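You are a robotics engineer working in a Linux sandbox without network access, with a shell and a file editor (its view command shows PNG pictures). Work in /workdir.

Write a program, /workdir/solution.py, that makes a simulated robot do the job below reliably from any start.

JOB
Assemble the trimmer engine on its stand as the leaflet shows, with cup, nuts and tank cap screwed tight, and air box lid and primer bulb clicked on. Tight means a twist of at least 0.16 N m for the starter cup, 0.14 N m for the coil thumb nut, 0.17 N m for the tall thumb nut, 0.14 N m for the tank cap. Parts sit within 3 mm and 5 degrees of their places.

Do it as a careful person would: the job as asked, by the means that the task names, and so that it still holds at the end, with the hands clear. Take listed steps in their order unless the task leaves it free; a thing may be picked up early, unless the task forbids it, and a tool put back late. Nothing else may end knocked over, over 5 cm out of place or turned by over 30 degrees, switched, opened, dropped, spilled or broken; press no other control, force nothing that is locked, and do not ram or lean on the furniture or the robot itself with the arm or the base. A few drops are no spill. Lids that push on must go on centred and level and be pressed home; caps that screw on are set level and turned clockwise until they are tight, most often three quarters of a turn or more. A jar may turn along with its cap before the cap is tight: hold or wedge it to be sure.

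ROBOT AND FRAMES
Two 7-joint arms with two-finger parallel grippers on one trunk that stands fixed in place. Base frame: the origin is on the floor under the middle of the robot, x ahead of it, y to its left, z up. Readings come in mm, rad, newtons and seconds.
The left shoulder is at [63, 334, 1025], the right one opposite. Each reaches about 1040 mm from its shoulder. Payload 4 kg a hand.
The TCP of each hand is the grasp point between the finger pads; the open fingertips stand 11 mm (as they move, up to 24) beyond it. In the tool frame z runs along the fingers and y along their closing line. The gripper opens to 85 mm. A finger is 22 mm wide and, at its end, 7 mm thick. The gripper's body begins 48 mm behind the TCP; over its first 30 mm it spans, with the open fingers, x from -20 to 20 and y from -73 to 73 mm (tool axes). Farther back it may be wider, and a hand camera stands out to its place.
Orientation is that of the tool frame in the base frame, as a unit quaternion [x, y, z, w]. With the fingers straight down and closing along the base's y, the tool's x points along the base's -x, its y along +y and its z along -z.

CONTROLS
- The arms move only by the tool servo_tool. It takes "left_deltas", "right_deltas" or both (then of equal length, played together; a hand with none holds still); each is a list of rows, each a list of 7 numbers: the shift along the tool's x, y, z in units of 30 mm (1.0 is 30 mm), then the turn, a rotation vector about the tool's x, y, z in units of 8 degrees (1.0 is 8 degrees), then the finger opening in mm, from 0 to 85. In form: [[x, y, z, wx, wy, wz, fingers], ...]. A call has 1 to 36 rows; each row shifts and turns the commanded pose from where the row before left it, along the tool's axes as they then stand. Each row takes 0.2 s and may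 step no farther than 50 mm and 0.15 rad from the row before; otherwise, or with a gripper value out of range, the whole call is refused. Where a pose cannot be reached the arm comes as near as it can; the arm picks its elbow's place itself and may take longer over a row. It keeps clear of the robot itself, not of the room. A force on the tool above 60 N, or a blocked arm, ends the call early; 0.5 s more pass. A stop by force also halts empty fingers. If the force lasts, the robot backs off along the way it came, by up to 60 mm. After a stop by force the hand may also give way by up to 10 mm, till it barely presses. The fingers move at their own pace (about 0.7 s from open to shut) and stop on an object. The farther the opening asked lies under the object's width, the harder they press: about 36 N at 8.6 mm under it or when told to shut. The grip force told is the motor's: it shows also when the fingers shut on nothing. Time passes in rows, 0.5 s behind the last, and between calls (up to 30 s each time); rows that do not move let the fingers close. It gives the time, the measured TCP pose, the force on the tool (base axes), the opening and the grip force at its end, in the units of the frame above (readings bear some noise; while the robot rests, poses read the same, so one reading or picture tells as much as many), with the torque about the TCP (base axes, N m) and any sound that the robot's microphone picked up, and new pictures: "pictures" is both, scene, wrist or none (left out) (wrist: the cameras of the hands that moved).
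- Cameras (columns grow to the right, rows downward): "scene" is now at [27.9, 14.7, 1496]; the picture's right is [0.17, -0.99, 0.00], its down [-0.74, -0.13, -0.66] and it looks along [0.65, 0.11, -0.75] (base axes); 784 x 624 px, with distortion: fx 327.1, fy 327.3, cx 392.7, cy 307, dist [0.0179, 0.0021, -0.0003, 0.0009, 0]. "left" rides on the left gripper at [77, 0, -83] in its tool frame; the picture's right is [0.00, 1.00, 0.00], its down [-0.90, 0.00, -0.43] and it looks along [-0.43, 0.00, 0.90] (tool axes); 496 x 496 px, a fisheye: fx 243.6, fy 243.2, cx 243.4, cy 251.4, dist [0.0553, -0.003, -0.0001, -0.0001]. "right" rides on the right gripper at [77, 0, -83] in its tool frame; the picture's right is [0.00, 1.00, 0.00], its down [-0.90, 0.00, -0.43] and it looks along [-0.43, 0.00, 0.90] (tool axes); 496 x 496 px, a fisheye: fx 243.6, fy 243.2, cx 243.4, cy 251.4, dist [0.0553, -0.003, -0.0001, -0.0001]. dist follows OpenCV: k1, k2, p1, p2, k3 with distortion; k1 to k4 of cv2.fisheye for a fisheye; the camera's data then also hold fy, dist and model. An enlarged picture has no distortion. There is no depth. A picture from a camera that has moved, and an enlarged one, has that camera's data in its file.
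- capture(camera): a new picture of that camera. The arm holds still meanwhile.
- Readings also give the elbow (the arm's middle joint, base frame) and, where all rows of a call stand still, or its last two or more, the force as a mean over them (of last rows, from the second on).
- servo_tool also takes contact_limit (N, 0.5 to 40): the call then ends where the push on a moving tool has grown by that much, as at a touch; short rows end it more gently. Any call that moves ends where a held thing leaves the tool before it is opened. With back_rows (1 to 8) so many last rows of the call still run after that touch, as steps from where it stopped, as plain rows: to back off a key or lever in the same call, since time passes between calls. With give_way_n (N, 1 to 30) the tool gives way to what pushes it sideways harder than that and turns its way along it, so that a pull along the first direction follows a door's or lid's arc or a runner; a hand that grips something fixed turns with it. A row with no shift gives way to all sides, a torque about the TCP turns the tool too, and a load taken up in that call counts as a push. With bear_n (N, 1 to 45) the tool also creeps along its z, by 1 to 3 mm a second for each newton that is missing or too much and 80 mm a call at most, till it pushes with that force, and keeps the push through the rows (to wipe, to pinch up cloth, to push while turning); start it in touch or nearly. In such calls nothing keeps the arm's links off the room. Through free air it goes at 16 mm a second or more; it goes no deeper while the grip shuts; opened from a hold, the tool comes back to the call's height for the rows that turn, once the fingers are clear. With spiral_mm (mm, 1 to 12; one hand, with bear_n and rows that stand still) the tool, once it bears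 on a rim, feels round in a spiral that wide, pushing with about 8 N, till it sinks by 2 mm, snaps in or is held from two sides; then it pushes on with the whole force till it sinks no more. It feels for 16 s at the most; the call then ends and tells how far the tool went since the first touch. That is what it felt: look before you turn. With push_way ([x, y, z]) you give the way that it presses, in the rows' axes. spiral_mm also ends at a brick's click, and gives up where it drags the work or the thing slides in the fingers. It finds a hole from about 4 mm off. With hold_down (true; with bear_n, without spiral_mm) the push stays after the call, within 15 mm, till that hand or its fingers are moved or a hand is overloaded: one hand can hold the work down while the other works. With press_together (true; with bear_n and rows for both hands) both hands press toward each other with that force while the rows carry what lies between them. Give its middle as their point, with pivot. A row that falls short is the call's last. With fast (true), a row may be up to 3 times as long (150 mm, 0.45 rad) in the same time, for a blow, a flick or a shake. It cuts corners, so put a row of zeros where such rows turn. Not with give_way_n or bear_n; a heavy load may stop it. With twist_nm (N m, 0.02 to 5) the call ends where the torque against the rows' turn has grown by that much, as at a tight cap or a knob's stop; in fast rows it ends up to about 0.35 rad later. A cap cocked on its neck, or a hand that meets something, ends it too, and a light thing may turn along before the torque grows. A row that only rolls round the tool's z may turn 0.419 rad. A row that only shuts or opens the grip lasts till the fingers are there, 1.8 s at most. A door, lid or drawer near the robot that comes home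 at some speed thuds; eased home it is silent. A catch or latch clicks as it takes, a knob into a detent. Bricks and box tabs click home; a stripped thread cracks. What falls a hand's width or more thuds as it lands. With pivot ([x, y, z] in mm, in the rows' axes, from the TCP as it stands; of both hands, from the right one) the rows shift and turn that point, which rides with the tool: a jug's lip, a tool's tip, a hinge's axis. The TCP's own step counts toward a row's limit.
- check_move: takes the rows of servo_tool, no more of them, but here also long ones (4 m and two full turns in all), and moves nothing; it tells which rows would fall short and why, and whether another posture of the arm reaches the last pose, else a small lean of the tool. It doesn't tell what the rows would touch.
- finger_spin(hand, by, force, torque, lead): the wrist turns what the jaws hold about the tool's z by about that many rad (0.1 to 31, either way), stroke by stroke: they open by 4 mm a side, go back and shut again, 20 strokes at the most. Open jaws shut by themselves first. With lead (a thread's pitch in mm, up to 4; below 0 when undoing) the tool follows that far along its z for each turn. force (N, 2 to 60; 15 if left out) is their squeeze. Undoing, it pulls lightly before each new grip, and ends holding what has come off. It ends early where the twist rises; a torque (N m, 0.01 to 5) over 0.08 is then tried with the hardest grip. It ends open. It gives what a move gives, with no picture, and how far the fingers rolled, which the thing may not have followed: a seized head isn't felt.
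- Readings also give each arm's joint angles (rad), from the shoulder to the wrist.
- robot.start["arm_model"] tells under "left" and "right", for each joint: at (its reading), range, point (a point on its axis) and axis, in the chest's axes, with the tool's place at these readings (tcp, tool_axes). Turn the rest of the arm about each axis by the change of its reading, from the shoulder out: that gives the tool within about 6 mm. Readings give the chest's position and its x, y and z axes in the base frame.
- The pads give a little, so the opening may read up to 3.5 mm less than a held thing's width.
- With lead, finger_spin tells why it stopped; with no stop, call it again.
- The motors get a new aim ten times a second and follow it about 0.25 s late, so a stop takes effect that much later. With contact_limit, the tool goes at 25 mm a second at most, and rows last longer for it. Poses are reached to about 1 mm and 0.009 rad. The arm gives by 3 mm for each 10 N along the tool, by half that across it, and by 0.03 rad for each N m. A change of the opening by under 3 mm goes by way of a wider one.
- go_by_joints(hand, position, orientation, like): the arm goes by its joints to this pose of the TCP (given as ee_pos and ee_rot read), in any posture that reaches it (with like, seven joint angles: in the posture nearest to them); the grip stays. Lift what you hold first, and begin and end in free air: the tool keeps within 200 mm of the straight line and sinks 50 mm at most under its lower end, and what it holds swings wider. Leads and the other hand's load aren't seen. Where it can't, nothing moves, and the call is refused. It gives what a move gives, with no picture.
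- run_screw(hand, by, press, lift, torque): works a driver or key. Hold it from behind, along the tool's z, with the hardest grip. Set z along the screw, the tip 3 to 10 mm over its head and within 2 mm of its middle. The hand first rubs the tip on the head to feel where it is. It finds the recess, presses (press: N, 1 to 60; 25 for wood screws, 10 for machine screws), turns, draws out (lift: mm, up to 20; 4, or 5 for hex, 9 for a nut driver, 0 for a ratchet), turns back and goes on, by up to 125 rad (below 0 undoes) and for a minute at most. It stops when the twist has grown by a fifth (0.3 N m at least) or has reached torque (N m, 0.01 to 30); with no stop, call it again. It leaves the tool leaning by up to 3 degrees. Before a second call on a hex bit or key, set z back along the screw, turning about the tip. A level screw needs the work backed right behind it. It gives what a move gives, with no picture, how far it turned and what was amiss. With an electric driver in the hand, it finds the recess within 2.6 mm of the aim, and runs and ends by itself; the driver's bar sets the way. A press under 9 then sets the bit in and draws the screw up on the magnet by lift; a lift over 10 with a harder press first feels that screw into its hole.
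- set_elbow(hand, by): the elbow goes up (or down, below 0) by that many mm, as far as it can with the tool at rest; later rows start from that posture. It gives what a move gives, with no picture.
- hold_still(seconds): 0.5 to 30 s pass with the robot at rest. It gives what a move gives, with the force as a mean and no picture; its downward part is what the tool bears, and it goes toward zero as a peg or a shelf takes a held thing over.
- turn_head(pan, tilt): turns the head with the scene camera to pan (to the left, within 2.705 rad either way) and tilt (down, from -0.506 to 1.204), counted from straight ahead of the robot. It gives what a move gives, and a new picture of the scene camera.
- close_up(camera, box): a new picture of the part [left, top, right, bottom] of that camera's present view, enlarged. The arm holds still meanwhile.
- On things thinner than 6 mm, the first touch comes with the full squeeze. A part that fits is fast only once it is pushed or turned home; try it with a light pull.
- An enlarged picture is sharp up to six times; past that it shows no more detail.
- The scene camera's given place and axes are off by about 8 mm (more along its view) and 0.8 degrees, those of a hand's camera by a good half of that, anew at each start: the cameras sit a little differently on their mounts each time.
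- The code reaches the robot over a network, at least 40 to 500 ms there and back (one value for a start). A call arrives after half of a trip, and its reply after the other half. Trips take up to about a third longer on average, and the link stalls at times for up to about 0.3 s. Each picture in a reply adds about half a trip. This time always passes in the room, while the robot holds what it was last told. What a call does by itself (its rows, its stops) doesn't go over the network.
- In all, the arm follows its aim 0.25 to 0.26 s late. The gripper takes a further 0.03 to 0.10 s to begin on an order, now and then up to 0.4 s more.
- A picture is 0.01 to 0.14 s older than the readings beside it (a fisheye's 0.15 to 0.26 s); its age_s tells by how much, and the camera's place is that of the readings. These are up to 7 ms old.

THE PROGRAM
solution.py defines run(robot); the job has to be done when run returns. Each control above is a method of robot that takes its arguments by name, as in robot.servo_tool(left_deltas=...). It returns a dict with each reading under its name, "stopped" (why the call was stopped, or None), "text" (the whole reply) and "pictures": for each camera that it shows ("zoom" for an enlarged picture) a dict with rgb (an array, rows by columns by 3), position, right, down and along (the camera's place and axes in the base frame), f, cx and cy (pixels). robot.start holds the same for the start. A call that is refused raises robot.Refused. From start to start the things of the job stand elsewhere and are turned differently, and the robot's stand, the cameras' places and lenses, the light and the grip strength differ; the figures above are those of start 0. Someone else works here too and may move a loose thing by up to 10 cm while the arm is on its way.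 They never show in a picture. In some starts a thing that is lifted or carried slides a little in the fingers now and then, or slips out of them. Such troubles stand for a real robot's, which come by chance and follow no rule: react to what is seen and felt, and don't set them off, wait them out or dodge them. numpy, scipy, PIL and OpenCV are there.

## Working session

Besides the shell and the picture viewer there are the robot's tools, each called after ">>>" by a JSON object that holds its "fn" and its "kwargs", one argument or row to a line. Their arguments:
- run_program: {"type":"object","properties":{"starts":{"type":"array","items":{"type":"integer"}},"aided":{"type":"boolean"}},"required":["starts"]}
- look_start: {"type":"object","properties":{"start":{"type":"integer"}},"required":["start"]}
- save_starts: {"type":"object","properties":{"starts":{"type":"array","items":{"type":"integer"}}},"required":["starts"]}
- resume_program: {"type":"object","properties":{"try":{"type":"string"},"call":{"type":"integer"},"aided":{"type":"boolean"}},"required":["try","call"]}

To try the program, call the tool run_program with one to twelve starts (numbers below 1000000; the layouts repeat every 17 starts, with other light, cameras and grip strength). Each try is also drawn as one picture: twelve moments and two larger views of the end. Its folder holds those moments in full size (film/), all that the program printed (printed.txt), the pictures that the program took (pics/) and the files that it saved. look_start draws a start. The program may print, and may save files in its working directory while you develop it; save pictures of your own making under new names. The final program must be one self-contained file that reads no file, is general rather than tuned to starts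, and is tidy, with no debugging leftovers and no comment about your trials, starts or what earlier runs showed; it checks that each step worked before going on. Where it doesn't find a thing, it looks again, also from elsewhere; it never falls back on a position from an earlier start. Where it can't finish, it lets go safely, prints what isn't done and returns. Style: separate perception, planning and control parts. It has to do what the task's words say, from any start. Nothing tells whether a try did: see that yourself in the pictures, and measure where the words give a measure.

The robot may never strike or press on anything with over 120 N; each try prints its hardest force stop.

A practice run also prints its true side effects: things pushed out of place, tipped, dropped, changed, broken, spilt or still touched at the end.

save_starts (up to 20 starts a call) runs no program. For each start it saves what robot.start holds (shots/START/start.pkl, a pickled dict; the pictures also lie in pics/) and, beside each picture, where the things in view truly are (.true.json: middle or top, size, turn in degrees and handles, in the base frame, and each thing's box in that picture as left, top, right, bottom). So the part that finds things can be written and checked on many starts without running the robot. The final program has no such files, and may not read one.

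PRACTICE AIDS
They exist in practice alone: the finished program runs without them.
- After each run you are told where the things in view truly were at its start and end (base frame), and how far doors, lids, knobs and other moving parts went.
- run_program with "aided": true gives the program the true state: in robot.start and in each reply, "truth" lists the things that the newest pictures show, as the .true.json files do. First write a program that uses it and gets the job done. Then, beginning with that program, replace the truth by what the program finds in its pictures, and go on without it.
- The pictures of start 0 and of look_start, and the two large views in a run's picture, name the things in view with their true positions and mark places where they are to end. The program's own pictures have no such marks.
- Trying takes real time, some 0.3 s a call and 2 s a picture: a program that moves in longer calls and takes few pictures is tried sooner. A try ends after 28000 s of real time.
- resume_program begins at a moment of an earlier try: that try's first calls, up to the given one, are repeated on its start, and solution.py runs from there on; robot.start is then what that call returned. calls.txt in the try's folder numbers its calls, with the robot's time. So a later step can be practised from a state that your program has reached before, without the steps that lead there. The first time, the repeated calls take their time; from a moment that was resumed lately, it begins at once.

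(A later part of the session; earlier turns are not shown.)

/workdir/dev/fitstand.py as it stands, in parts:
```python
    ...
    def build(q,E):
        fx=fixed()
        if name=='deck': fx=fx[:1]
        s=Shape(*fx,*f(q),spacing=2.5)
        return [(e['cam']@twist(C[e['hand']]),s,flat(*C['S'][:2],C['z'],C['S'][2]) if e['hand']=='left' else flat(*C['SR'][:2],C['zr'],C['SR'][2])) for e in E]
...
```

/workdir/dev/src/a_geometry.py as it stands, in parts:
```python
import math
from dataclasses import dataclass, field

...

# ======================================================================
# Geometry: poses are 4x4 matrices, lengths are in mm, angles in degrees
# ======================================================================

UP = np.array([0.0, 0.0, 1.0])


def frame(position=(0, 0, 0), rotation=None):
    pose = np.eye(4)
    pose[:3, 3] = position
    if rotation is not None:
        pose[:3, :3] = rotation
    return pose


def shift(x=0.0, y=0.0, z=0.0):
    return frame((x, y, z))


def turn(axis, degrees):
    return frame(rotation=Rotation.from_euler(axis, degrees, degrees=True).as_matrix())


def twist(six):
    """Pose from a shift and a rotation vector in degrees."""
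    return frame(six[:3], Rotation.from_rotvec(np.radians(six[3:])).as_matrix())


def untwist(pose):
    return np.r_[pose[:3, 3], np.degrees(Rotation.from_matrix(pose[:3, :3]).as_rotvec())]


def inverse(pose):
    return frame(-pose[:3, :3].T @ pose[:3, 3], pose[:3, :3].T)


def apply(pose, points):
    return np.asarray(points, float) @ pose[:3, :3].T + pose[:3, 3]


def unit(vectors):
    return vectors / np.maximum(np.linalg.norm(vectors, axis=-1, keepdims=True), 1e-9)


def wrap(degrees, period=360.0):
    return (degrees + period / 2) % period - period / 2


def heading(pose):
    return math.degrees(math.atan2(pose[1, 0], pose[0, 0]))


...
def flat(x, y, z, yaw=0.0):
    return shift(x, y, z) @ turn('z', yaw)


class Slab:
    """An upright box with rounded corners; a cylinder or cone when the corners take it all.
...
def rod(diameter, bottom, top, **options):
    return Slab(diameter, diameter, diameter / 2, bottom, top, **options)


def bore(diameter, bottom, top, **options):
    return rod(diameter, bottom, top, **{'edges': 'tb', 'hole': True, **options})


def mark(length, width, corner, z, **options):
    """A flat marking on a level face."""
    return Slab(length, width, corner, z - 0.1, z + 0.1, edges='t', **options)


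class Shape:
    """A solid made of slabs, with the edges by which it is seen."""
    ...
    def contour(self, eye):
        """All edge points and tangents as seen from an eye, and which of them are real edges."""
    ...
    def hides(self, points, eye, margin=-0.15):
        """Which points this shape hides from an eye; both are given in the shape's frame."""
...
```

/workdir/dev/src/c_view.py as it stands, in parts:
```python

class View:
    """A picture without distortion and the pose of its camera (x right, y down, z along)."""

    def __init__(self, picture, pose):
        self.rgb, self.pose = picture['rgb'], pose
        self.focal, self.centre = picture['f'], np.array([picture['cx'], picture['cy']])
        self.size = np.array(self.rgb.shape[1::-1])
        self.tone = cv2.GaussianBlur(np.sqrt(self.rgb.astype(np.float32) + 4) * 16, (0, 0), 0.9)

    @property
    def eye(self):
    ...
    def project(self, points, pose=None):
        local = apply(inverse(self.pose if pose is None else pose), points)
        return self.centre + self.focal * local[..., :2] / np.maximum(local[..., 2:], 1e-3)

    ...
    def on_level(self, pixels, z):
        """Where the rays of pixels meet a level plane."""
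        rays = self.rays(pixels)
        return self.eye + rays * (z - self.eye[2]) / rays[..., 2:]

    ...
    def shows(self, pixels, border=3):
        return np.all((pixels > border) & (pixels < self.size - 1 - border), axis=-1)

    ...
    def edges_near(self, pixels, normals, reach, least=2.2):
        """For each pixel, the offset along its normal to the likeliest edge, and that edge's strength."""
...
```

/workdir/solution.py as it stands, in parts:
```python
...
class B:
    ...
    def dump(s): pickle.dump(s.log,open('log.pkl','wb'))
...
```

View /workdir/dev/m.png

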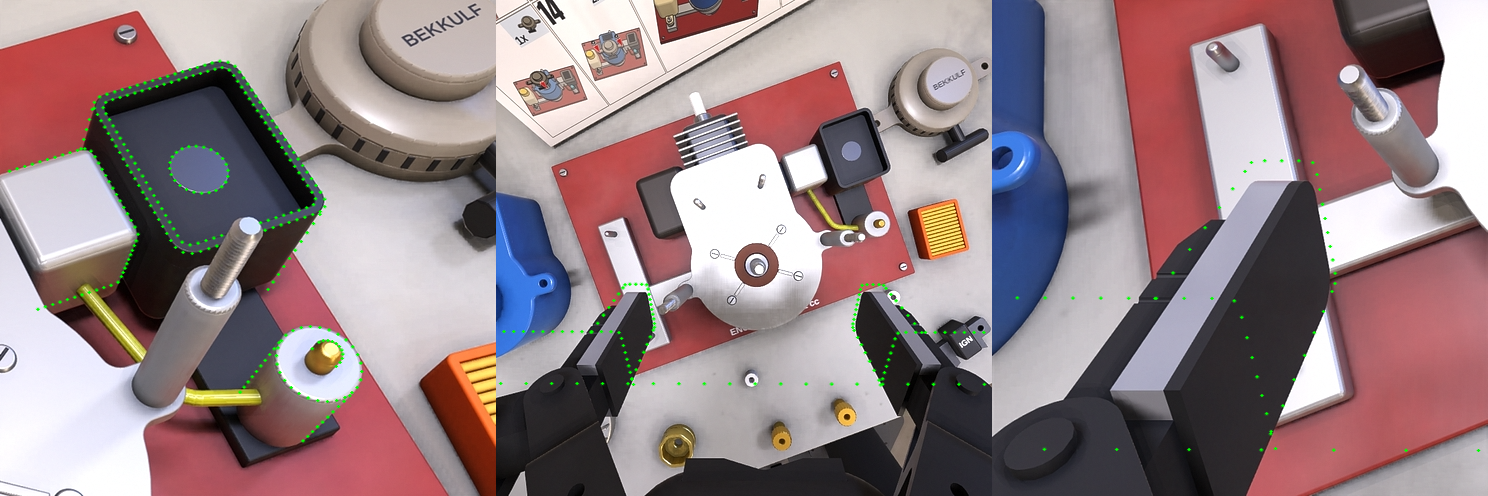

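```bash
cd /workdir/dev
cat > src/b_models.py <<'E'


# ======================================================================
# What the leaflet and the kit say: shapes, grips and the order of assembly
# ======================================================================

def pair(make):
    return [make(1), make(-1)]


# The stand's frame: origin on the bench under the crankshaft, x toward the cylinder, z up.
PLATE = Slab(235, 320, 1.5, 0, 7.5, at=(47.5, 5), edges='t')
STAND = Shape(
    PLATE,
    *[rod(6.8, 0, 8.2, at=(47.5 + a * 107.2, 5 + b * 149.9), edges='t') for a in (1, -1) for b in (1, -1)],
    rod(90, 7, 55, edges=''),
    rod(112.7, 54, 60, soft=(0, 0.5), edges='t'),
    Slab(97.3, 94.6, 14, 54, 60, at=(48.65, 0), soft=(0, 0.5), edges='t'),
    Slab(20, 148, 10, 54, 60, edges=''),
    rod(37.9, 59, 60.6, edges='t'),
    *[rod(7.6, 59, 60.9, at=(a * 21.2, b * 30.8), edges='t') for a in (1, -1) for b in (1, -1)],
    rod(19.2, 59, 62.7, edges='t'),
    rod(12, 59, 91.1, soft=(0, 1), edges='s'),
    rod(8, 90, 104.2, soft=(0, 1.2), edges=''),
    *pair(lambda s: rod(5, 59, 92.3, at=(62, s * 26), soft=(0, 1), edges='s')),
    *pair(lambda s: rod(12, 59, 108.7, at=(0, s * 64), soft=(0, 0.8), edges='s')),
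    *pair(lambda s: rod(6, 108, 130.5, at=(0, s * 64), soft=(0, 1), edges='')),
    Slab(125, 60, 2, 7, 62, at=(80, 0), edges=''),
    Slab(60, 14, 5, 26, 42, at=(145, 0), edges=''),
    Slab(58, 46, 6, 7, 50, at=(66, 62), edges=''),
    Slab(35.3, 33.2, 3, 25, 50.6, at=(65.4, -70.5), soft=(2, 2), edges='t'),
    Slab(60.8, 48.8, 5, 7, 54.2, at=(66, -116), soft=(0, 0.5), edges='t'),
    Slab(55.1, 43.3, 3, 46.2, 54.3, at=(66, -116), hole=True, edges=''),
    Slab(60, 28, 1, 7, 12, at=(10, -116), edges=''),
    rod(23.4, 7, 46.3, at=(-4, -116), soft=(0, 0.6), edges='ts'),
    rod(7.7, 46, 53.3, at=(-4, -116), soft=(0, 1.5), edges='ts'),
    Slab(135.5, 26.4, 2, 7, 20, at=(20, 121.7), soft=(0, 0.8), edges='t'),
    Slab(24, 80, 2, 7, 18, at=(0, 75), edges=''),
    *pair(lambda s: rod(6, 19, 35.8, at=(20 + s * 54, 121.7), soft=(0, 1.2), edges='s')),
    spacing=4)

LEAFLET = Shape(Slab(4, 420, 0.5, 0, 297, pose=turn('y', 17)), spacing=10)


@dataclass(frozen=True)
class Grip:
    """Where the pads take a part: the width there, the height of the fingertips' lowest corner
    and of the top of the gripped face, and the hand's heading on the part (None: any)."""
    width: float
    low: float
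    high: float
    heading: float = None
    at: tuple = (0.0, 0.0)


@dataclass(frozen=True, eq=False)
class Kind:
    """A sort of part. Its frame is at its foot, turned as on the stand.

    `period` is the turn after which it looks the same again (0: round).
    """
    name: str
    shape: Shape
    colour: str
    period: float
    grips: tuple


def thumb_nut(stem, shoulder, head, height, hole):
    return Shape(rod(stem, 0, shoulder + 1, edges='bs'), rod(head, shoulder, height, soft=(0.5, 0.5)),
                 bore(hole, 0, height), spacing=1.5)


FLYWHEEL = Kind('flywheel', Shape(
    rod(87.6, 0, 11.3, soft=(0.5, 0.5)), rod(33.9, 1, 28.6, soft=(0, 0.5), edges='ts'),
    bore(13.2, 0, 28.6, edges='t')), 'metal', 0, (Grip(34, 19, 28),))
CUP = Kind('starter cup', Shape(
    rod(35, 0, 16.3, soft=(0.5, 0.5)), bore(28.9, 5.7, 16.3, edges='t'), bore(9.9, 0, 5.6), spacing=1.5),
    'gold', 0, (Grip(35, 3, 16),))
SPACER = Kind('coil spacer', Shape(
    rod(14, 0, 10, soft=(0.3, 0.3)), bore(5.7, 0, 10), spacing=1.2), 'white', 0, (Grip(14, 1.5, 10),))
COIL = Kind('ignition coil', Shape(
    Slab(17.9, 69.4, 4, 0, 8.6, soft=(0.3, 0.3)),
    Slab(33, 21.6, 3, 0, 19.3, at=(5.1, 0), soft=(2, 2)), mark(29, 17.6, 1, 19.3, at=(5.1, 0)),
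    *pair(lambda s: Slab(20, 8.4, 0.1, 0, 8.6, at=(-9, s * 16.5))),
    *pair(lambda s: bore(6.5, 0, 8.6, at=(0, s * 26))), spacing=2),
    'black', 360, (Grip(21.6, 10, 18, 0, (3, 0)),))
COIL_NUT = Kind('coil thumb nut', thumb_nut(12.6, 12.8, 19.3, 22, 6.3), 'brass', 0, (Grip(19.6, 12, 22),))
BULB = Kind('primer bulb', Shape(
    rod(20.9, 0, 9, soft=(0.5, 0.5)), rod(19.8, 1, 20.1, soft=(0, 9.85), edges='ts'), spacing=1.5),
    'teal', 0, (Grip(21, 1.5, 9),))
FILTER = Kind('air filter', Shape(
    Slab(54, 42, 3, 0, 17.9, soft=(0.6, 0.6)), mark(47.2, 35.2, 0.3, 17.9)),
    'orange', 180, (Grip(42, 9.5, 18, 0), Grip(54, 9.5, 18, 90)))
LID = Kind('air box lid', Shape(
    Slab(67.6, 55.5, 9, 0, 20.2, soft=(0.5, 2.5)), *[mark(2.8, 33.8, 1, 20.2, at=(7 * k, 0)) for k in range(-3, 4)]),
    'grey', 180, (Grip(55.5, 6, 18, 0), Grip(67.6, 6, 18, 90)))
MOUNT = Kind('tank mount', Shape(
    rod(20.9, 0, 7.5, soft=(0.5, 0.5)), rod(11.9, 1, 19.2, soft=(0, 1.5), edges='ts'), bore(6.8, 0, 19.2),
    spacing=1.5), 'black', 0, (Grip(12, 8.5, 18),))
TANK = Kind('fuel tank', Shape(
    Slab(81.3, 55.3, 10, 0, 51.1, soft=(3, 5.4)), rod(30.5, 50, 66, soft=(0, 0.8), edges='s'),
    bore(24.8, 46, 66, edges='t'), Slab(129.7, 22, 11, 0, 5.3, soft=(0.3, 0.3)),
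    *pair(lambda s: bore(13.1, 0, 5.3, at=(s * 54, 0)))),
    'cream', 180, (Grip(55.3, 22, 46, 0), Grip(31, 53, 66)))
CAP = Kind('tank cap', Shape(rod(40.6, 0, 18.5, soft=(0.5, 2)), spacing=1.5), 'yellow', 0, (Grip(41, 4, 17),))
COVER = Kind('fan cover', Shape(
    rod(105.7, 0, 52.9, soft=(0.3, 1.5)), Slab(93.7, 87.7, 12, 0, 52.9, at=(46.85, 0), soft=(0.3, 1.5)),
    rod(54.2, 52, 62.4, soft=(0, 0.8), edges='ts'), bore(44.1, 0, 62.4, edges='t'),
    Slab(17.9, 145.6, 8.95, 48.4, 52.9, soft=(0.3, 1)), *pair(lambda s: bore(7.2, 48.4, 52.9, at=(0, s * 64))),
    *[mark(3, 55.6, 1.4, 52.9, at=(59.8 + 8 * k, 0)) for k in range(4)], spacing=3.5),
    'blue', 360, (Grip(54, 54, 62),))
STARTER = Kind('pull starter', Shape(
    rod(83.6, 0, 18.4, soft=(0.5, 4)), rod(49, 5, 31.7, soft=(0, 2), edges='s'), mark(45, 45, 22.5, 31.7),
    Slab(18.8, 146.6, 9.4, 0, 6, soft=(0.3, 0.3)), *pair(lambda s: bore(7.2, 0, 6, at=(0, s * 64))),
    rod(13.2, -24.2, 24.2, at=(-61.9, 0, 11.6), pose=turn('x', 90), soft=(0.6, 0.6)),
    rod(10.2, -58, -40, at=(0, 0, 11.6), pose=turn('y', 90), edges='s'), spacing=3),
    'beige', 360, (Grip(49, 20.5, 30),))
TALL_NUT = Kind('tall thumb nut', thumb_nut(13.4, 16.2, 23.6, 24.8, 6.5), 'black', 0, (Grip(23.6, 14, 25),))


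@dataclass(frozen=True, eq=False)
class Step:
    """A part and its seat on the stand. `entry` is how far above the seat it first meets its pin;
    `fix` is how it is made fast, and `tight` the twist (N m) that a thread needs."""
    kind: Kind
    seat: tuple
    entry: float
    fix: str = 'set'
    tight: float = 0.0


STEPS = (
    Step(FLYWHEEL, (0, 0, 62.7), 41.5),
    Step(CUP, (0, 0, 91.3), 13, 'screw', 0.16),
    *pair(lambda s: Step(SPACER, (62, s * 26, 60), 32.3)),
    Step(COIL, (62, 0, 70), 22.3),
    *pair(lambda s: Step(COIL_NUT, (62, s * 26, 78.6), 13.7, 'screw', 0.14)),
    Step(BULB, (-4, -116, 46.3), 7, 'click'),
    Step(FILTER, (66, -116, 46.2), 8),
    Step(LID, (66, -116, 48), 16, 'click'),
    *pair(lambda s: Step(MOUNT, (20 + s * 54, 121.7, 20), 15.8)),
    Step(TANK, (20, 121.7, 27.5), 11.7),
    Step(CAP, (20, 121.7, 79), 14.5, 'screw', 0.14),
    Step(COVER, (0, 0, 60), 48),
    Step(STARTER, (0, 0, 113), 17.5),
    *pair(lambda s: Step(TALL_NUT, (0, s * 64, 119), 11.5, 'screw', 0.17)),
)


# The hand, in the tool's frame.
CAMERA_MOUNT = shift(77, 0, -83) @ turn('y', -25.5) @ turn('z', 90)
WIDEST = 85.0
PAD_HALF_WIDTH = 11.0


def fingertip(gap):
    """How far the fingertips stand beyond the TCP: they swing forward as they close."""
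    return math.sqrt(57.5 ** 2 - (gap / 2 - 5.6) ** 2) - 33.1


@lru_cache(maxsize=None)
def fingers_shape(gap):
    tip, half = fingertip(gap), gap / 2
    knuckle = 58 + gap / 5.5
    return Shape(
        *pair(lambda s: Slab(22, 7, 0.5, tip - 38, tip, at=(0, s * (half + 3.5)), edges='')),
        *pair(lambda s: Slab(20, 13, 0.5, tip - 40, tip - 16, at=(0, s * (half + 6.5)), edges='')),
        *pair(lambda s: Slab(28, 24, 2, tip - 56, tip - 36, at=(0, s * (half + 12)), edges='')),
        *pair(lambda s: Slab(38, 36, 2, tip - 70, tip - 50, at=(0, s * (half + 16)), edges='')),
        Slab(40, 2 * knuckle, 3, -80, min(tip - 62, -48), edges=''))


HAND_BODY = Shape(
    Slab(76, 130, 20, -150, -78, edges=''), rod(100, -330, -150, edges=''),
    Slab(50, 50, 5, -125, -72, at=(80, 0), edges=''), Slab(50, 100, 10, -200, -140, at=(60, 0), edges=''))
E
sed -i 's/^from dataclasses import dataclass, field/from dataclasses import dataclass\nfrom functools import lru_cache/; /^from scipy.optimize import least_squares/d' src/a_geometry.py
python3 - <<'E'
s=open('/workdir/dev/src/c_view.py').read()
s=s.replace('''

class View:''','''

# ======================================================================
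# Perception: shapes are found in pictures by their colours and fitted by their edges
# ======================================================================

class View:''',1)
s=s.replace('''    def __init__(self, picture, pose):
        self.rgb, self.pose = picture['rgb'], pose
''','''    def __init__(self, picture, pose, screens=()):
        self.rgb, self.pose, self.screens = picture['rgb'], pose, list(screens)
''')
s+='''
    def reduced(self, factor):
        rgb = cv2.resize(self.rgb, None, fx=factor, fy=factor, interpolation=cv2.INTER_AREA)
        cx, cy = (self.centre + 0.5) * factor - 0.5
        return View({'rgb': rgb, 'f': self.focal * factor, 'cx': cx, 'cy': cy}, self.pose, self.screens)

    @cached_property
    def edge_maps(self):
        """For eight directions, how surely an edge runs across that direction near each pixel."""
        dx, dy = (cv2.Sobel(self.tone, cv2.CV_32F, *order, scale=1 / 8) for order in ((1, 0), (0, 1)))
        slopes = [np.linalg.norm(dx * math.cos(k * math.pi / 8) + dy * math.sin(k * math.pi / 8), axis=2)
                  for k in range(8)]
        clean = [np.maximum(slopes[k] - 1.2 * slopes[k - 4] - 1.0, 0) for k in range(8)]
        return np.array([slope / (slope + 6) for slope in clean], np.float32)

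    def unscreened(self, points, screens):
        """Which points no other thing hides."""
        seen = np.ones(len(points), bool)
        for shape, pose in screens:
            back = inverse(pose)
            seen[seen] = ~shape.hides(apply(back, points[seen]), apply(back, self.eye), margin=0.4)
        return seen

    def edges_of(self, shape, pose, screens=(), inside=True):
        """A shape's edge points and tangents, in its own frame, that this picture should show."""
        eye = apply(inverse(pose), self.eye)
        points, tangents, seen = shape.contour(eye)
        placed = apply(pose, points)
        if inside:
            seen &= self.shows(self.project(placed))
        seen[seen] = ~shape.hides(points[seen], eye)
        seen[seen] = self.unscreened(placed[seen], [*self.screens, *screens])
        return points[seen], tangents[seen]


def fit_edges(views, shape, model, spreads, reaches, screens=()):
    """Adjusts numbers until a shape's edges lie on those of the pictures.

    `model(numbers, view)` gives the camera's and the shape's pose; `spreads` says how far each
    number may be from zero, and `reaches` how far (mm) edges are looked for, round by round.
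    """
    spreads = np.asarray(spreads, float)
    numbers, free = np.zeros(len(spreads)), np.flatnonzero(spreads)
    given = [view.pose for view in views]
    for reach in reaches:
        rows, misses, weights, widths = [], [], [], []
        for view, camera in zip(views, given):
            view.pose, pose = model(numbers, camera)
            points, tangents = view.edges_of(shape, pose, screens)
            if len(points) < 6:
                continue
            scale = view.scale(apply(pose, points.mean(axis=0)))
            pixels = view.project(apply(pose, points))
            normals = view.normals(apply(pose, points), tangents @ pose[:3, :3].T)
            width = max(2.0, reach * scale)
            offsets, strengths = view.edges_near(pixels, normals, width)
            moved = (model(numbers + 1e-3 * np.eye(len(numbers))[k], camera) for k in free)
            rows.append(np.stack([((view.project(apply(p, points), c) - pixels) * normals).sum(axis=1) / 1e-3
                                  for c, p in moved], axis=1))
            misses.append(offsets)
            weights.append(np.sqrt(np.minimum(strengths / 10, 1)) / max(1.0, 0.35 * scale))
            widths.append(np.full(len(points), 0.3 * width))
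        if not rows:
            break
        rows, misses, weights, widths = np.vstack(rows), *map(np.concatenate, (misses, weights, widths))
        step = np.zeros(len(free))
        for _ in range(8):
            trust = weights / np.sqrt(1 + ((rows @ step - misses) / widths) ** 2)
            step = np.linalg.lstsq(np.vstack([rows * trust[:, None], np.diag(1 / spreads[free])]),
                                   np.r_[misses * trust, -numbers[free] / spreads[free]], rcond=None)[0]
        numbers[free] += step
    for view, camera in zip(views, given):
        view.pose = camera
    return numbers


def fit_pose(views, shape, guess, spreads, reaches=(2.5, 1.5, 0.8, 0.5, 0.5), about=None, screens=()):
    """Fits a shape's pose; `spreads` are its six freedoms along and about the axes of `about`."""
    about = guess if about is None else about
    rest = inverse(about) @ guess
    numbers = fit_edges(views, shape, lambda six, camera: (camera, about @ twist(six) @ rest),
                        spreads, reaches, screens)
    return about @ twist(numbers) @ rest


def edge_support(view, shape, pose, screens=()):
    """The share of a shape's visible edges that the picture has in the right place."""
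    points, tangents = view.edges_of(shape, pose, screens)
    if len(points) < 12:
        return 0.0
    points, tangents = apply(pose, points), tangents @ pose[:3, :3].T
    slack = max(1.0, 0.45 * view.scale(points.mean(axis=0)))
    offsets, strengths = view.edges_near(view.project(points), view.normals(points, tangents), 1.5 * slack)
    return float(np.mean((np.abs(offsets) < slack) * np.minimum(strengths / 4, 1)))


def match_edges(view, shape, guesses, radius, keep=1):
    """Slides each guessed pose level by up to `radius`; gives the poses whose edges match best."""
    middle = apply(guesses[0], shape.middle)
    small = view.reduced(min(1.0, (0.3 + 18 / shape.size) / view.scale(middle)))
    span = int(radius * small.scale(middle)) + 1
    border = span + int(2 * shape.size * small.scale(middle))
    maps = np.pad(small.edge_maps, ((0, 0), (border, border), (border, border)), constant_values=0.1)
    results = []
    for guess in guesses:
        points, tangents = small.edges_of(shape, guess, inside=False)
        points, tangents = apply(guess, points), tangents @ guess[:3, :3].T
        normals = small.normals(points, tangents)
        bins = np.round(np.arctan2(normals[:, 1], normals[:, 0]) * 8 / math.pi).astype(int) % 8
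        corners = np.round(small.project(points)).astype(int) + border - span
        usable = np.all((corners >= 0) & (corners + 2 * span < maps.shape[:0:-1]), axis=1)
        if usable.sum() < 12:
            continue
        total = sum(maps[k, v:v + 2 * span + 1, u:u + 2 * span + 1]
                    for k, (u, v) in zip(bins[usable], corners[usable])) / usable.sum()
        _, best, _, place = cv2.minMaxLoc(total)
        centre = points.mean(axis=0)
        moved = small.on_level(small.project(centre) + place - span, centre[2])
        results.append((best, frame(moved - centre) @ guess))
    return [pose for _, pose in sorted(results, key=lambda result: -result[0])[:keep]]
'''
open('/workdir/dev/src/c_view.py','w').write(s)
E
sed -i 's/^from functools import lru_cache/from functools import cached_property, lru_cache/' src/a_geometry.py
cat > src/e_reach.py <<'E'


# ======================================================================
# Planning: what the arms reach, and grips and paths that touch nothing else
# ======================================================================

WRIST_BEHIND_TCP = 309.5
FARTHEST_WRIST, NEAREST_WRIST = 722.0, 320.0


def hand_pose(position, facing, tilt):
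    """Fingers down, the camera's side facing a heading, the fingers leaning that way by `tilt`."""
    return frame(position) @ turn('z', facing) @ turn('x', 180) @ turn('y', tilt)


def viewing_pose(target, facing, tilt, distance, above=6.0):
    """The hand's pose that shows a target a little above the middle of its camera's picture."""
    camera = hand_pose((0, 0, 0), facing, tilt) @ CAMERA_MOUNT @ turn('x', above)
    return hand_pose(np.asarray(target) - apply(camera, (0, 0, distance)), facing, tilt)


class Reach:
    """The space of one arm, told by the distance of its wrist from its shoulder."""

    def __init__(self, shoulder):
        self.shoulder = np.asarray(shoulder, float)

    def bearing(self, position):
        way = np.asarray(position)[:2] - self.shoulder[:2]
        return math.degrees(math.atan2(way[1], way[0]))

    def stretch(self, pose):
        return float(np.linalg.norm(apply(pose, (0, 0, -WRIST_BEHIND_TCP)) - self.shoulder))

    def roll(self, pose):
        """How far the hand is turned from facing away from the shoulder."""
        return wrap(math.degrees(math.atan2(pose[0, 1], -pose[1, 1])) - self.bearing(pose[:3, 3]))

    def margin(self, pose):
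        """Positive where the pose is within comfortable reach."""
        stretch = self.stretch(pose)
        return min(FARTHEST_WRIST - stretch, stretch - NEAREST_WRIST, 140 - abs(self.roll(pose)))

    def eased(self, pose):
        """The pose, leant about its TCP by as little as brings it within reach."""
        axis = np.cross(UP, unit((pose[:3, 3] - self.shoulder) * (1, 1, 0)))
        for _ in range(60):
            stretch = self.stretch(pose)
            if NEAREST_WRIST - 5 <= stretch <= FARTHEST_WRIST + 3:
                break
            leant = twist(np.r_[0, 0, 0, axis * (-1 if stretch > FARTHEST_WRIST else 1)])
            pose = frame(pose[:3, 3], leant[:3, :3] @ pose[:3, :3])
        return pose

    def between(self, start, end):
        """Poses along a straight line, rolling the way that keeps the wrist off its stop."""
        turned = (self.roll(end) - self.roll(start)
                  + self.bearing(end[:3, 3]) - self.bearing(start[:3, 3]))
        rest = untwist(inverse(turn('z', turned) @ start) @ end)[3:]
        way = end[:3, 3] - start[:3, 3]
        count = math.ceil(max(np.linalg.norm(way) / 40, (abs(turned) + np.linalg.norm(rest)) / 7, 1e-6))
        return [frame(start[:3, 3] + share * way,
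                      (turn('z', share * turned) @ start @ twist(np.r_[0, 0, 0, share * rest]))[:3, :3])
                for share in np.arange(1, count + 1) / count]
E
cat > src/g_arm.py <<'E'


# ======================================================================
# Control: moving the arms and taking pictures
# ======================================================================

class Trouble(Exception):
    """Something did not work; the step may be tried again."""


def camera_pose(picture):
    axes = np.array([picture['right'], picture['down'], picture['along']], float).T
    return frame(picture['position'], Rotation.from_matrix(axes).as_matrix())


def lens_pixels(lens, points):
    """Pixels of points, given in the camera's frame, in its full picture."""
    radius = np.maximum(np.hypot(points[:, 0], points[:, 1]), 1e-6)
    if lens.get('model') == 'fisheye':
        angle = np.arctan2(radius, points[:, 2])
        bent = angle * (1 + lens['dist'][0] * angle ** 2 + lens['dist'][1] * angle ** 4)
    else:
        slope = radius / np.maximum(points[:, 2], 1e-3)
        bent = slope * (1 + lens['dist'][0] * slope ** 2)
    return (lens['cx'], lens['cy']) + lens['f'] * points[:, :2] * (bent / radius)[:, None]


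def enlarge(robot, camera, lens, target, radius):
    """An enlarged picture of a ball round a target that is given in the camera's frame."""
    size = np.array(lens['rgb'].shape[1::-1])
    middle = lens_pixels(lens, target[None])[0]
    half = max(lens['f'] * math.atan2(radius, np.linalg.norm(target)), size[1] / 12) * size / size[1]
    half = np.minimum(half, size / 2)
    middle = np.clip(middle, half, size - half)
    return robot.close_up(camera=camera, box=[int(v) for v in (*(middle - half), *(middle + half))])['pictures']['zoom']


class Head:
    """The scene camera."""

    def __init__(self, robot):
        self.robot, self.lens = robot, robot.start['pictures']['scene']
        self.correction = np.eye(4)

    def face(self, target):
        way = np.asarray(target) - self.lens['position']
        pan, tilt = math.atan2(way[1], way[0]), math.atan2(-way[2], math.hypot(way[0], way[1]))
        self.lens = self.robot.turn_head(pan=pan, tilt=min(tilt, 1.2))['pictures']['scene']

    def look(self, target, radius):
        local = apply(inverse(camera_pose(self.lens) @ self.correction), target)
        picture = enlarge(self.robot, 'scene', self.lens, local, radius)
        return View(picture, camera_pose(picture) @ self.correction)


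class Arm:
    """One arm with its gripper and its camera."""

    def __init__(self, robot, side):
        self.robot, self.side = robot, side
        self.read(robot.start)
        joints = robot.start['arm_model'][side]['point']
        self.reach = Reach(np.add(robot.start['chest position'], (*joints[0][:2], joints[1][2])))
        self.lens = robot.start['pictures'][side]
        self.lens_offset = frame((self.pose @ CAMERA_MOUNT)[:3, 3] - self.lens['position'])
        self.mount = CAMERA_MOUNT
        self.opening = WIDEST

    def read(self, reply):
        side = self.side
        self.reply = reply
        self.pose = frame(reply[f'{side}_ee_pos'], Rotation.from_quat(reply[f'{side}_ee_rot']).as_matrix())
        self.gap = reply[f'{side}_finger_gap']
        self.force = np.array(reply[f'{side}_wrist_force'], float)
        self.moment = np.array(reply[f'{side}_moment'], float)
        return reply

    @property
    def position(self):
        return self.pose[:3, 3]

    def rows(self, poses, stride=45.0):
        """Rows of servo_tool that lead through poses from where the hand is."""
        rows, here = [], self.pose
        for pose in poses:
            way = untwist(inverse(here) @ pose)
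            count = math.ceil(max(np.linalg.norm(way[:3]) / stride, np.linalg.norm(way[3:]) / 8, 1e-6))
            for k in range(count):
                back = Rotation.from_rotvec(-np.radians(way[3:]) * k / count)
                rows.append([*(back.apply(way[:3]) / count / 30), *(way[3:] / count / 8), self.opening])
            here = pose
        return [[float(value) for value in row] for row in rows]

    def still(self, count):
        return [[0.0] * 6 + [float(self.opening)]] * count

    def play(self, rows, **options):
        """Runs rows; gives why they were stopped, or None."""
        for first in range(0, len(rows), 36):
            self.read(self.robot.servo_tool(**{f'{self.side}_deltas': rows[first:first + 36]},
                                            pictures='none', **options))
            if self.reply['stopped']:
                break
        return self.reply['stopped']

    def follow(self, poses, stride=45.0, rest=2, **options):
        return self.play(self.rows(poses, stride) + self.still(rest), **options)

    def set_opening(self, opening):
        self.opening = float(np.clip(opening, 0, WIDEST))
        self.play(self.still(3))

    def swing_to(self, pose):
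        """Goes to a pose by the joints, into the plain posture with the elbow up."""
        bearing = math.radians(self.reach.bearing(pose[:3, 3]))
        self.read(self.robot.go_by_joints(
            hand=self.side, position=pose[:3, 3].tolist(),
            orientation=Rotation.from_matrix(pose[:3, :3]).as_quat().tolist(),
            like=[-bearing if self.side == 'left' else bearing, 0.4, 0, 1.5, 0, 1.2, 0]))

    def look(self, target, radius):
        """An enlarged view of a ball round a target; it also brings the hand's pose up to date."""
        local = apply(inverse(self.pose @ self.mount), target)
        picture = enlarge(self.robot, self.side, self.lens, local, radius)
        self.pose = self.lens_offset @ camera_pose(picture) @ inverse(CAMERA_MOUNT)
        return View(picture, self.pose @ self.mount, [(fingers_shape(round(self.gap)), self.pose)])
E
cat > build.py <<'E'
import sys,glob
src=''.join(open(f).read() for f in sorted(glob.glob('/workdir/dev/src/*.py')))
for t in sys.argv[1:]: src+='\n\n'+open('/workdir/dev/'+t).read()
open('/workdir/solution.py','w').write(src)
compile(src,'solution.py','exec')
E
cat > x_survey.py <<'E'
import pickle
def run(robot):
    arms={s:Arm(robot,s) for s in ('left','right')}
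    head=Head(robot); log={'scene':[],'left':[],'right':[]}
    def keep(k,v): log[k].append(dict(rgb=v.rgb,f=v.focal,cx=v.centre[0],cy=v.centre[1],pose=v.pose,tool=arms[k].pose if k in arms else None))
    park={s:hand_pose((330,k*560,1030),k*40,10) for s,k in (('left',1),('right',-1))}
    try:
        for s in ('right','left'): arms[s].swing_to(park[s])
        head.face((700,100,740))
        keep('scene',head.look((720,100,780),450))
        for y in (-220,100,420): keep('scene',head.look((700,y,750),215))
        v=head.look((740,100,760),240); keep('scene',v)
        rgb=v.rgb.astype(float)+8
        m=((rgb[...,0]>1.6*rgb[...,1])&(rgb[...,2]>0.8*rgb[...,1])).astype(np.uint8)
        n,lab,st,_=cv2.connectedComponentsWithStats(m); k=1+st[1:,4].argmax()
        y,x=np.nonzero(lab==k); (cx,cy),(w,h),a=cv2.minAreaRect(v.on_level(np.c_[x,y],747)[:,:2].astype(np.float32))
        stand=flat(cx,cy,740,wrap(a,90))@shift(-47.5,-5); print('stand',stand[:3,3].round(),round(heading(stand)),round(w),round(h)); log['stand']=stand
        T=apply(stand,(30,0,50))
        for s,arm in arms.items():
            for da,tilt,d in ((0,28,250),(-45,38,245),(45,38,245),(0,52,270)):
                p=arm.reach.eased(viewing_pose(T,arm.reach.bearing(T)+da,tilt,d))
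                arm.follow([arm.reach.eased(q) for q in arm.reach.between(arm.pose,p)])
                e=np.linalg.norm(arm.position-p[:3,3])
                if e>3: print('short',s,da,e)
                keep(s,arm.look(T,170))
            arm.follow([arm.reach.eased(q) for q in arm.reach.between(arm.pose,park[s])])
    finally: pickle.dump(log,open('log.pkl','wb'))
E
python3 build.py x_survey.py && python3 -c "
import sys;sys.path.insert(0,'/workdir')
from solution import *
for a,t in ((30,20),(-100,5),(170,40)): print(Reach((60,0,1025)).roll(hand_pose((700,0,800),a,t)))
"
```

```text
30.0
-100.0
170.0
```

```bash
cd /workdir; ls; ls dev dev/src runs; wc -l dev/src/*.py; cat dev/x_survey.py
```

```text
dev
pics
runs
shots
solution.py
start0
dev:
base.py
build.py
cal1.py
cal2.py
cal3.py
cal4.py
cal5_cam.pkl
cal5_mix.pkl
cal5_tool.pkl
cal_a.pkl
data0.py
fitparts.py
fitstand.py
geo.py
m.png
m1.png
m2.png
mont.py
offline.py
src
t.py
x_survey.py

dev/src:
a_geometry.py
b_models.py
c_view.py
e_reach.py
g_arm.py

runs:
002_start3
003_start0
004_start0
005_start0
006_start0
007_start0
008_start0
009_start0
  213 dev/src/a_geometry.py
  176 dev/src/b_models.py
  181 dev/src/c_view.py
   64 dev/src/e_reach.py
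  126 dev/src/g_arm.py
  760 total
import pickle
def run(robot):
    arms={s:Arm(robot,s) for s in ('left','right')}
    head=Head(robot); log={'scene':[],'left':[],'right':[]}
    def keep(k,v): log[k].append(dict(rgb=v.rgb,f=v.focal,cx=v.centre[0],cy=v.centre[1],pose=v.pose,tool=arms[k].pose if k in arms else None))
    park={s:hand_pose((330,k*560,1030),k*40,10) for s,k in (('left',1),('right',-1))}
    try:
        for s in ('right','left'): arms[s].swing_to(park[s])
        head.face((700,100,740))
        keep('scene',head.look((720,100,780),450))
        for y in (-220,100,420): keep('scene',head.look((700,y,750),215))
        v=head.look((740,100,760),240); keep('scene',v)
        rgb=v.rgb.astype(float)+8
        m=((rgb[...,0]>1.6*rgb[...,1])&(rgb[...,2]>0.8*rgb[...,1])).astype(np.uint8)
        n,lab,st,_=cv2.connectedComponentsWithStats(m); k=1+st[1:,4].argmax()
        y,x=np.nonzero(lab==k); (cx,cy),(w,h),a=cv2.minAreaRect(v.on_level(np.c_[x,y],747)[:,:2].astype(np.float32))
        stand=flat(cx,cy,740,wrap(a,90))@shift(-47.5,-5); print('stand',stand[:3,3].round(),round(heading(stand)),round(w),round(h)); log['stand']=stand
        T=apply(stand,(30,0,50))
        for s,arm in arms.items():
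            for da,tilt,d in ((0,28,250),(-45,38,245),(45,38,245),(0,52,270)):
                p=arm.reach.eased(viewing_pose(T,arm.reach.bearing(T)+da,tilt,d))
                arm.follow([arm.reach.eased(q) for q in arm.reach.between(arm.pose,p)])
                e=np.linalg.norm(arm.position-p[:3,3])
                if e>3: print('short',s,da,e)
                keep(s,arm.look(T,170))
            arm.follow([arm.reach.eased(q) for q in arm.reach.between(arm.pose,park[s])])
    finally: pickle.dump(log,open('log.pkl','wb'))
```

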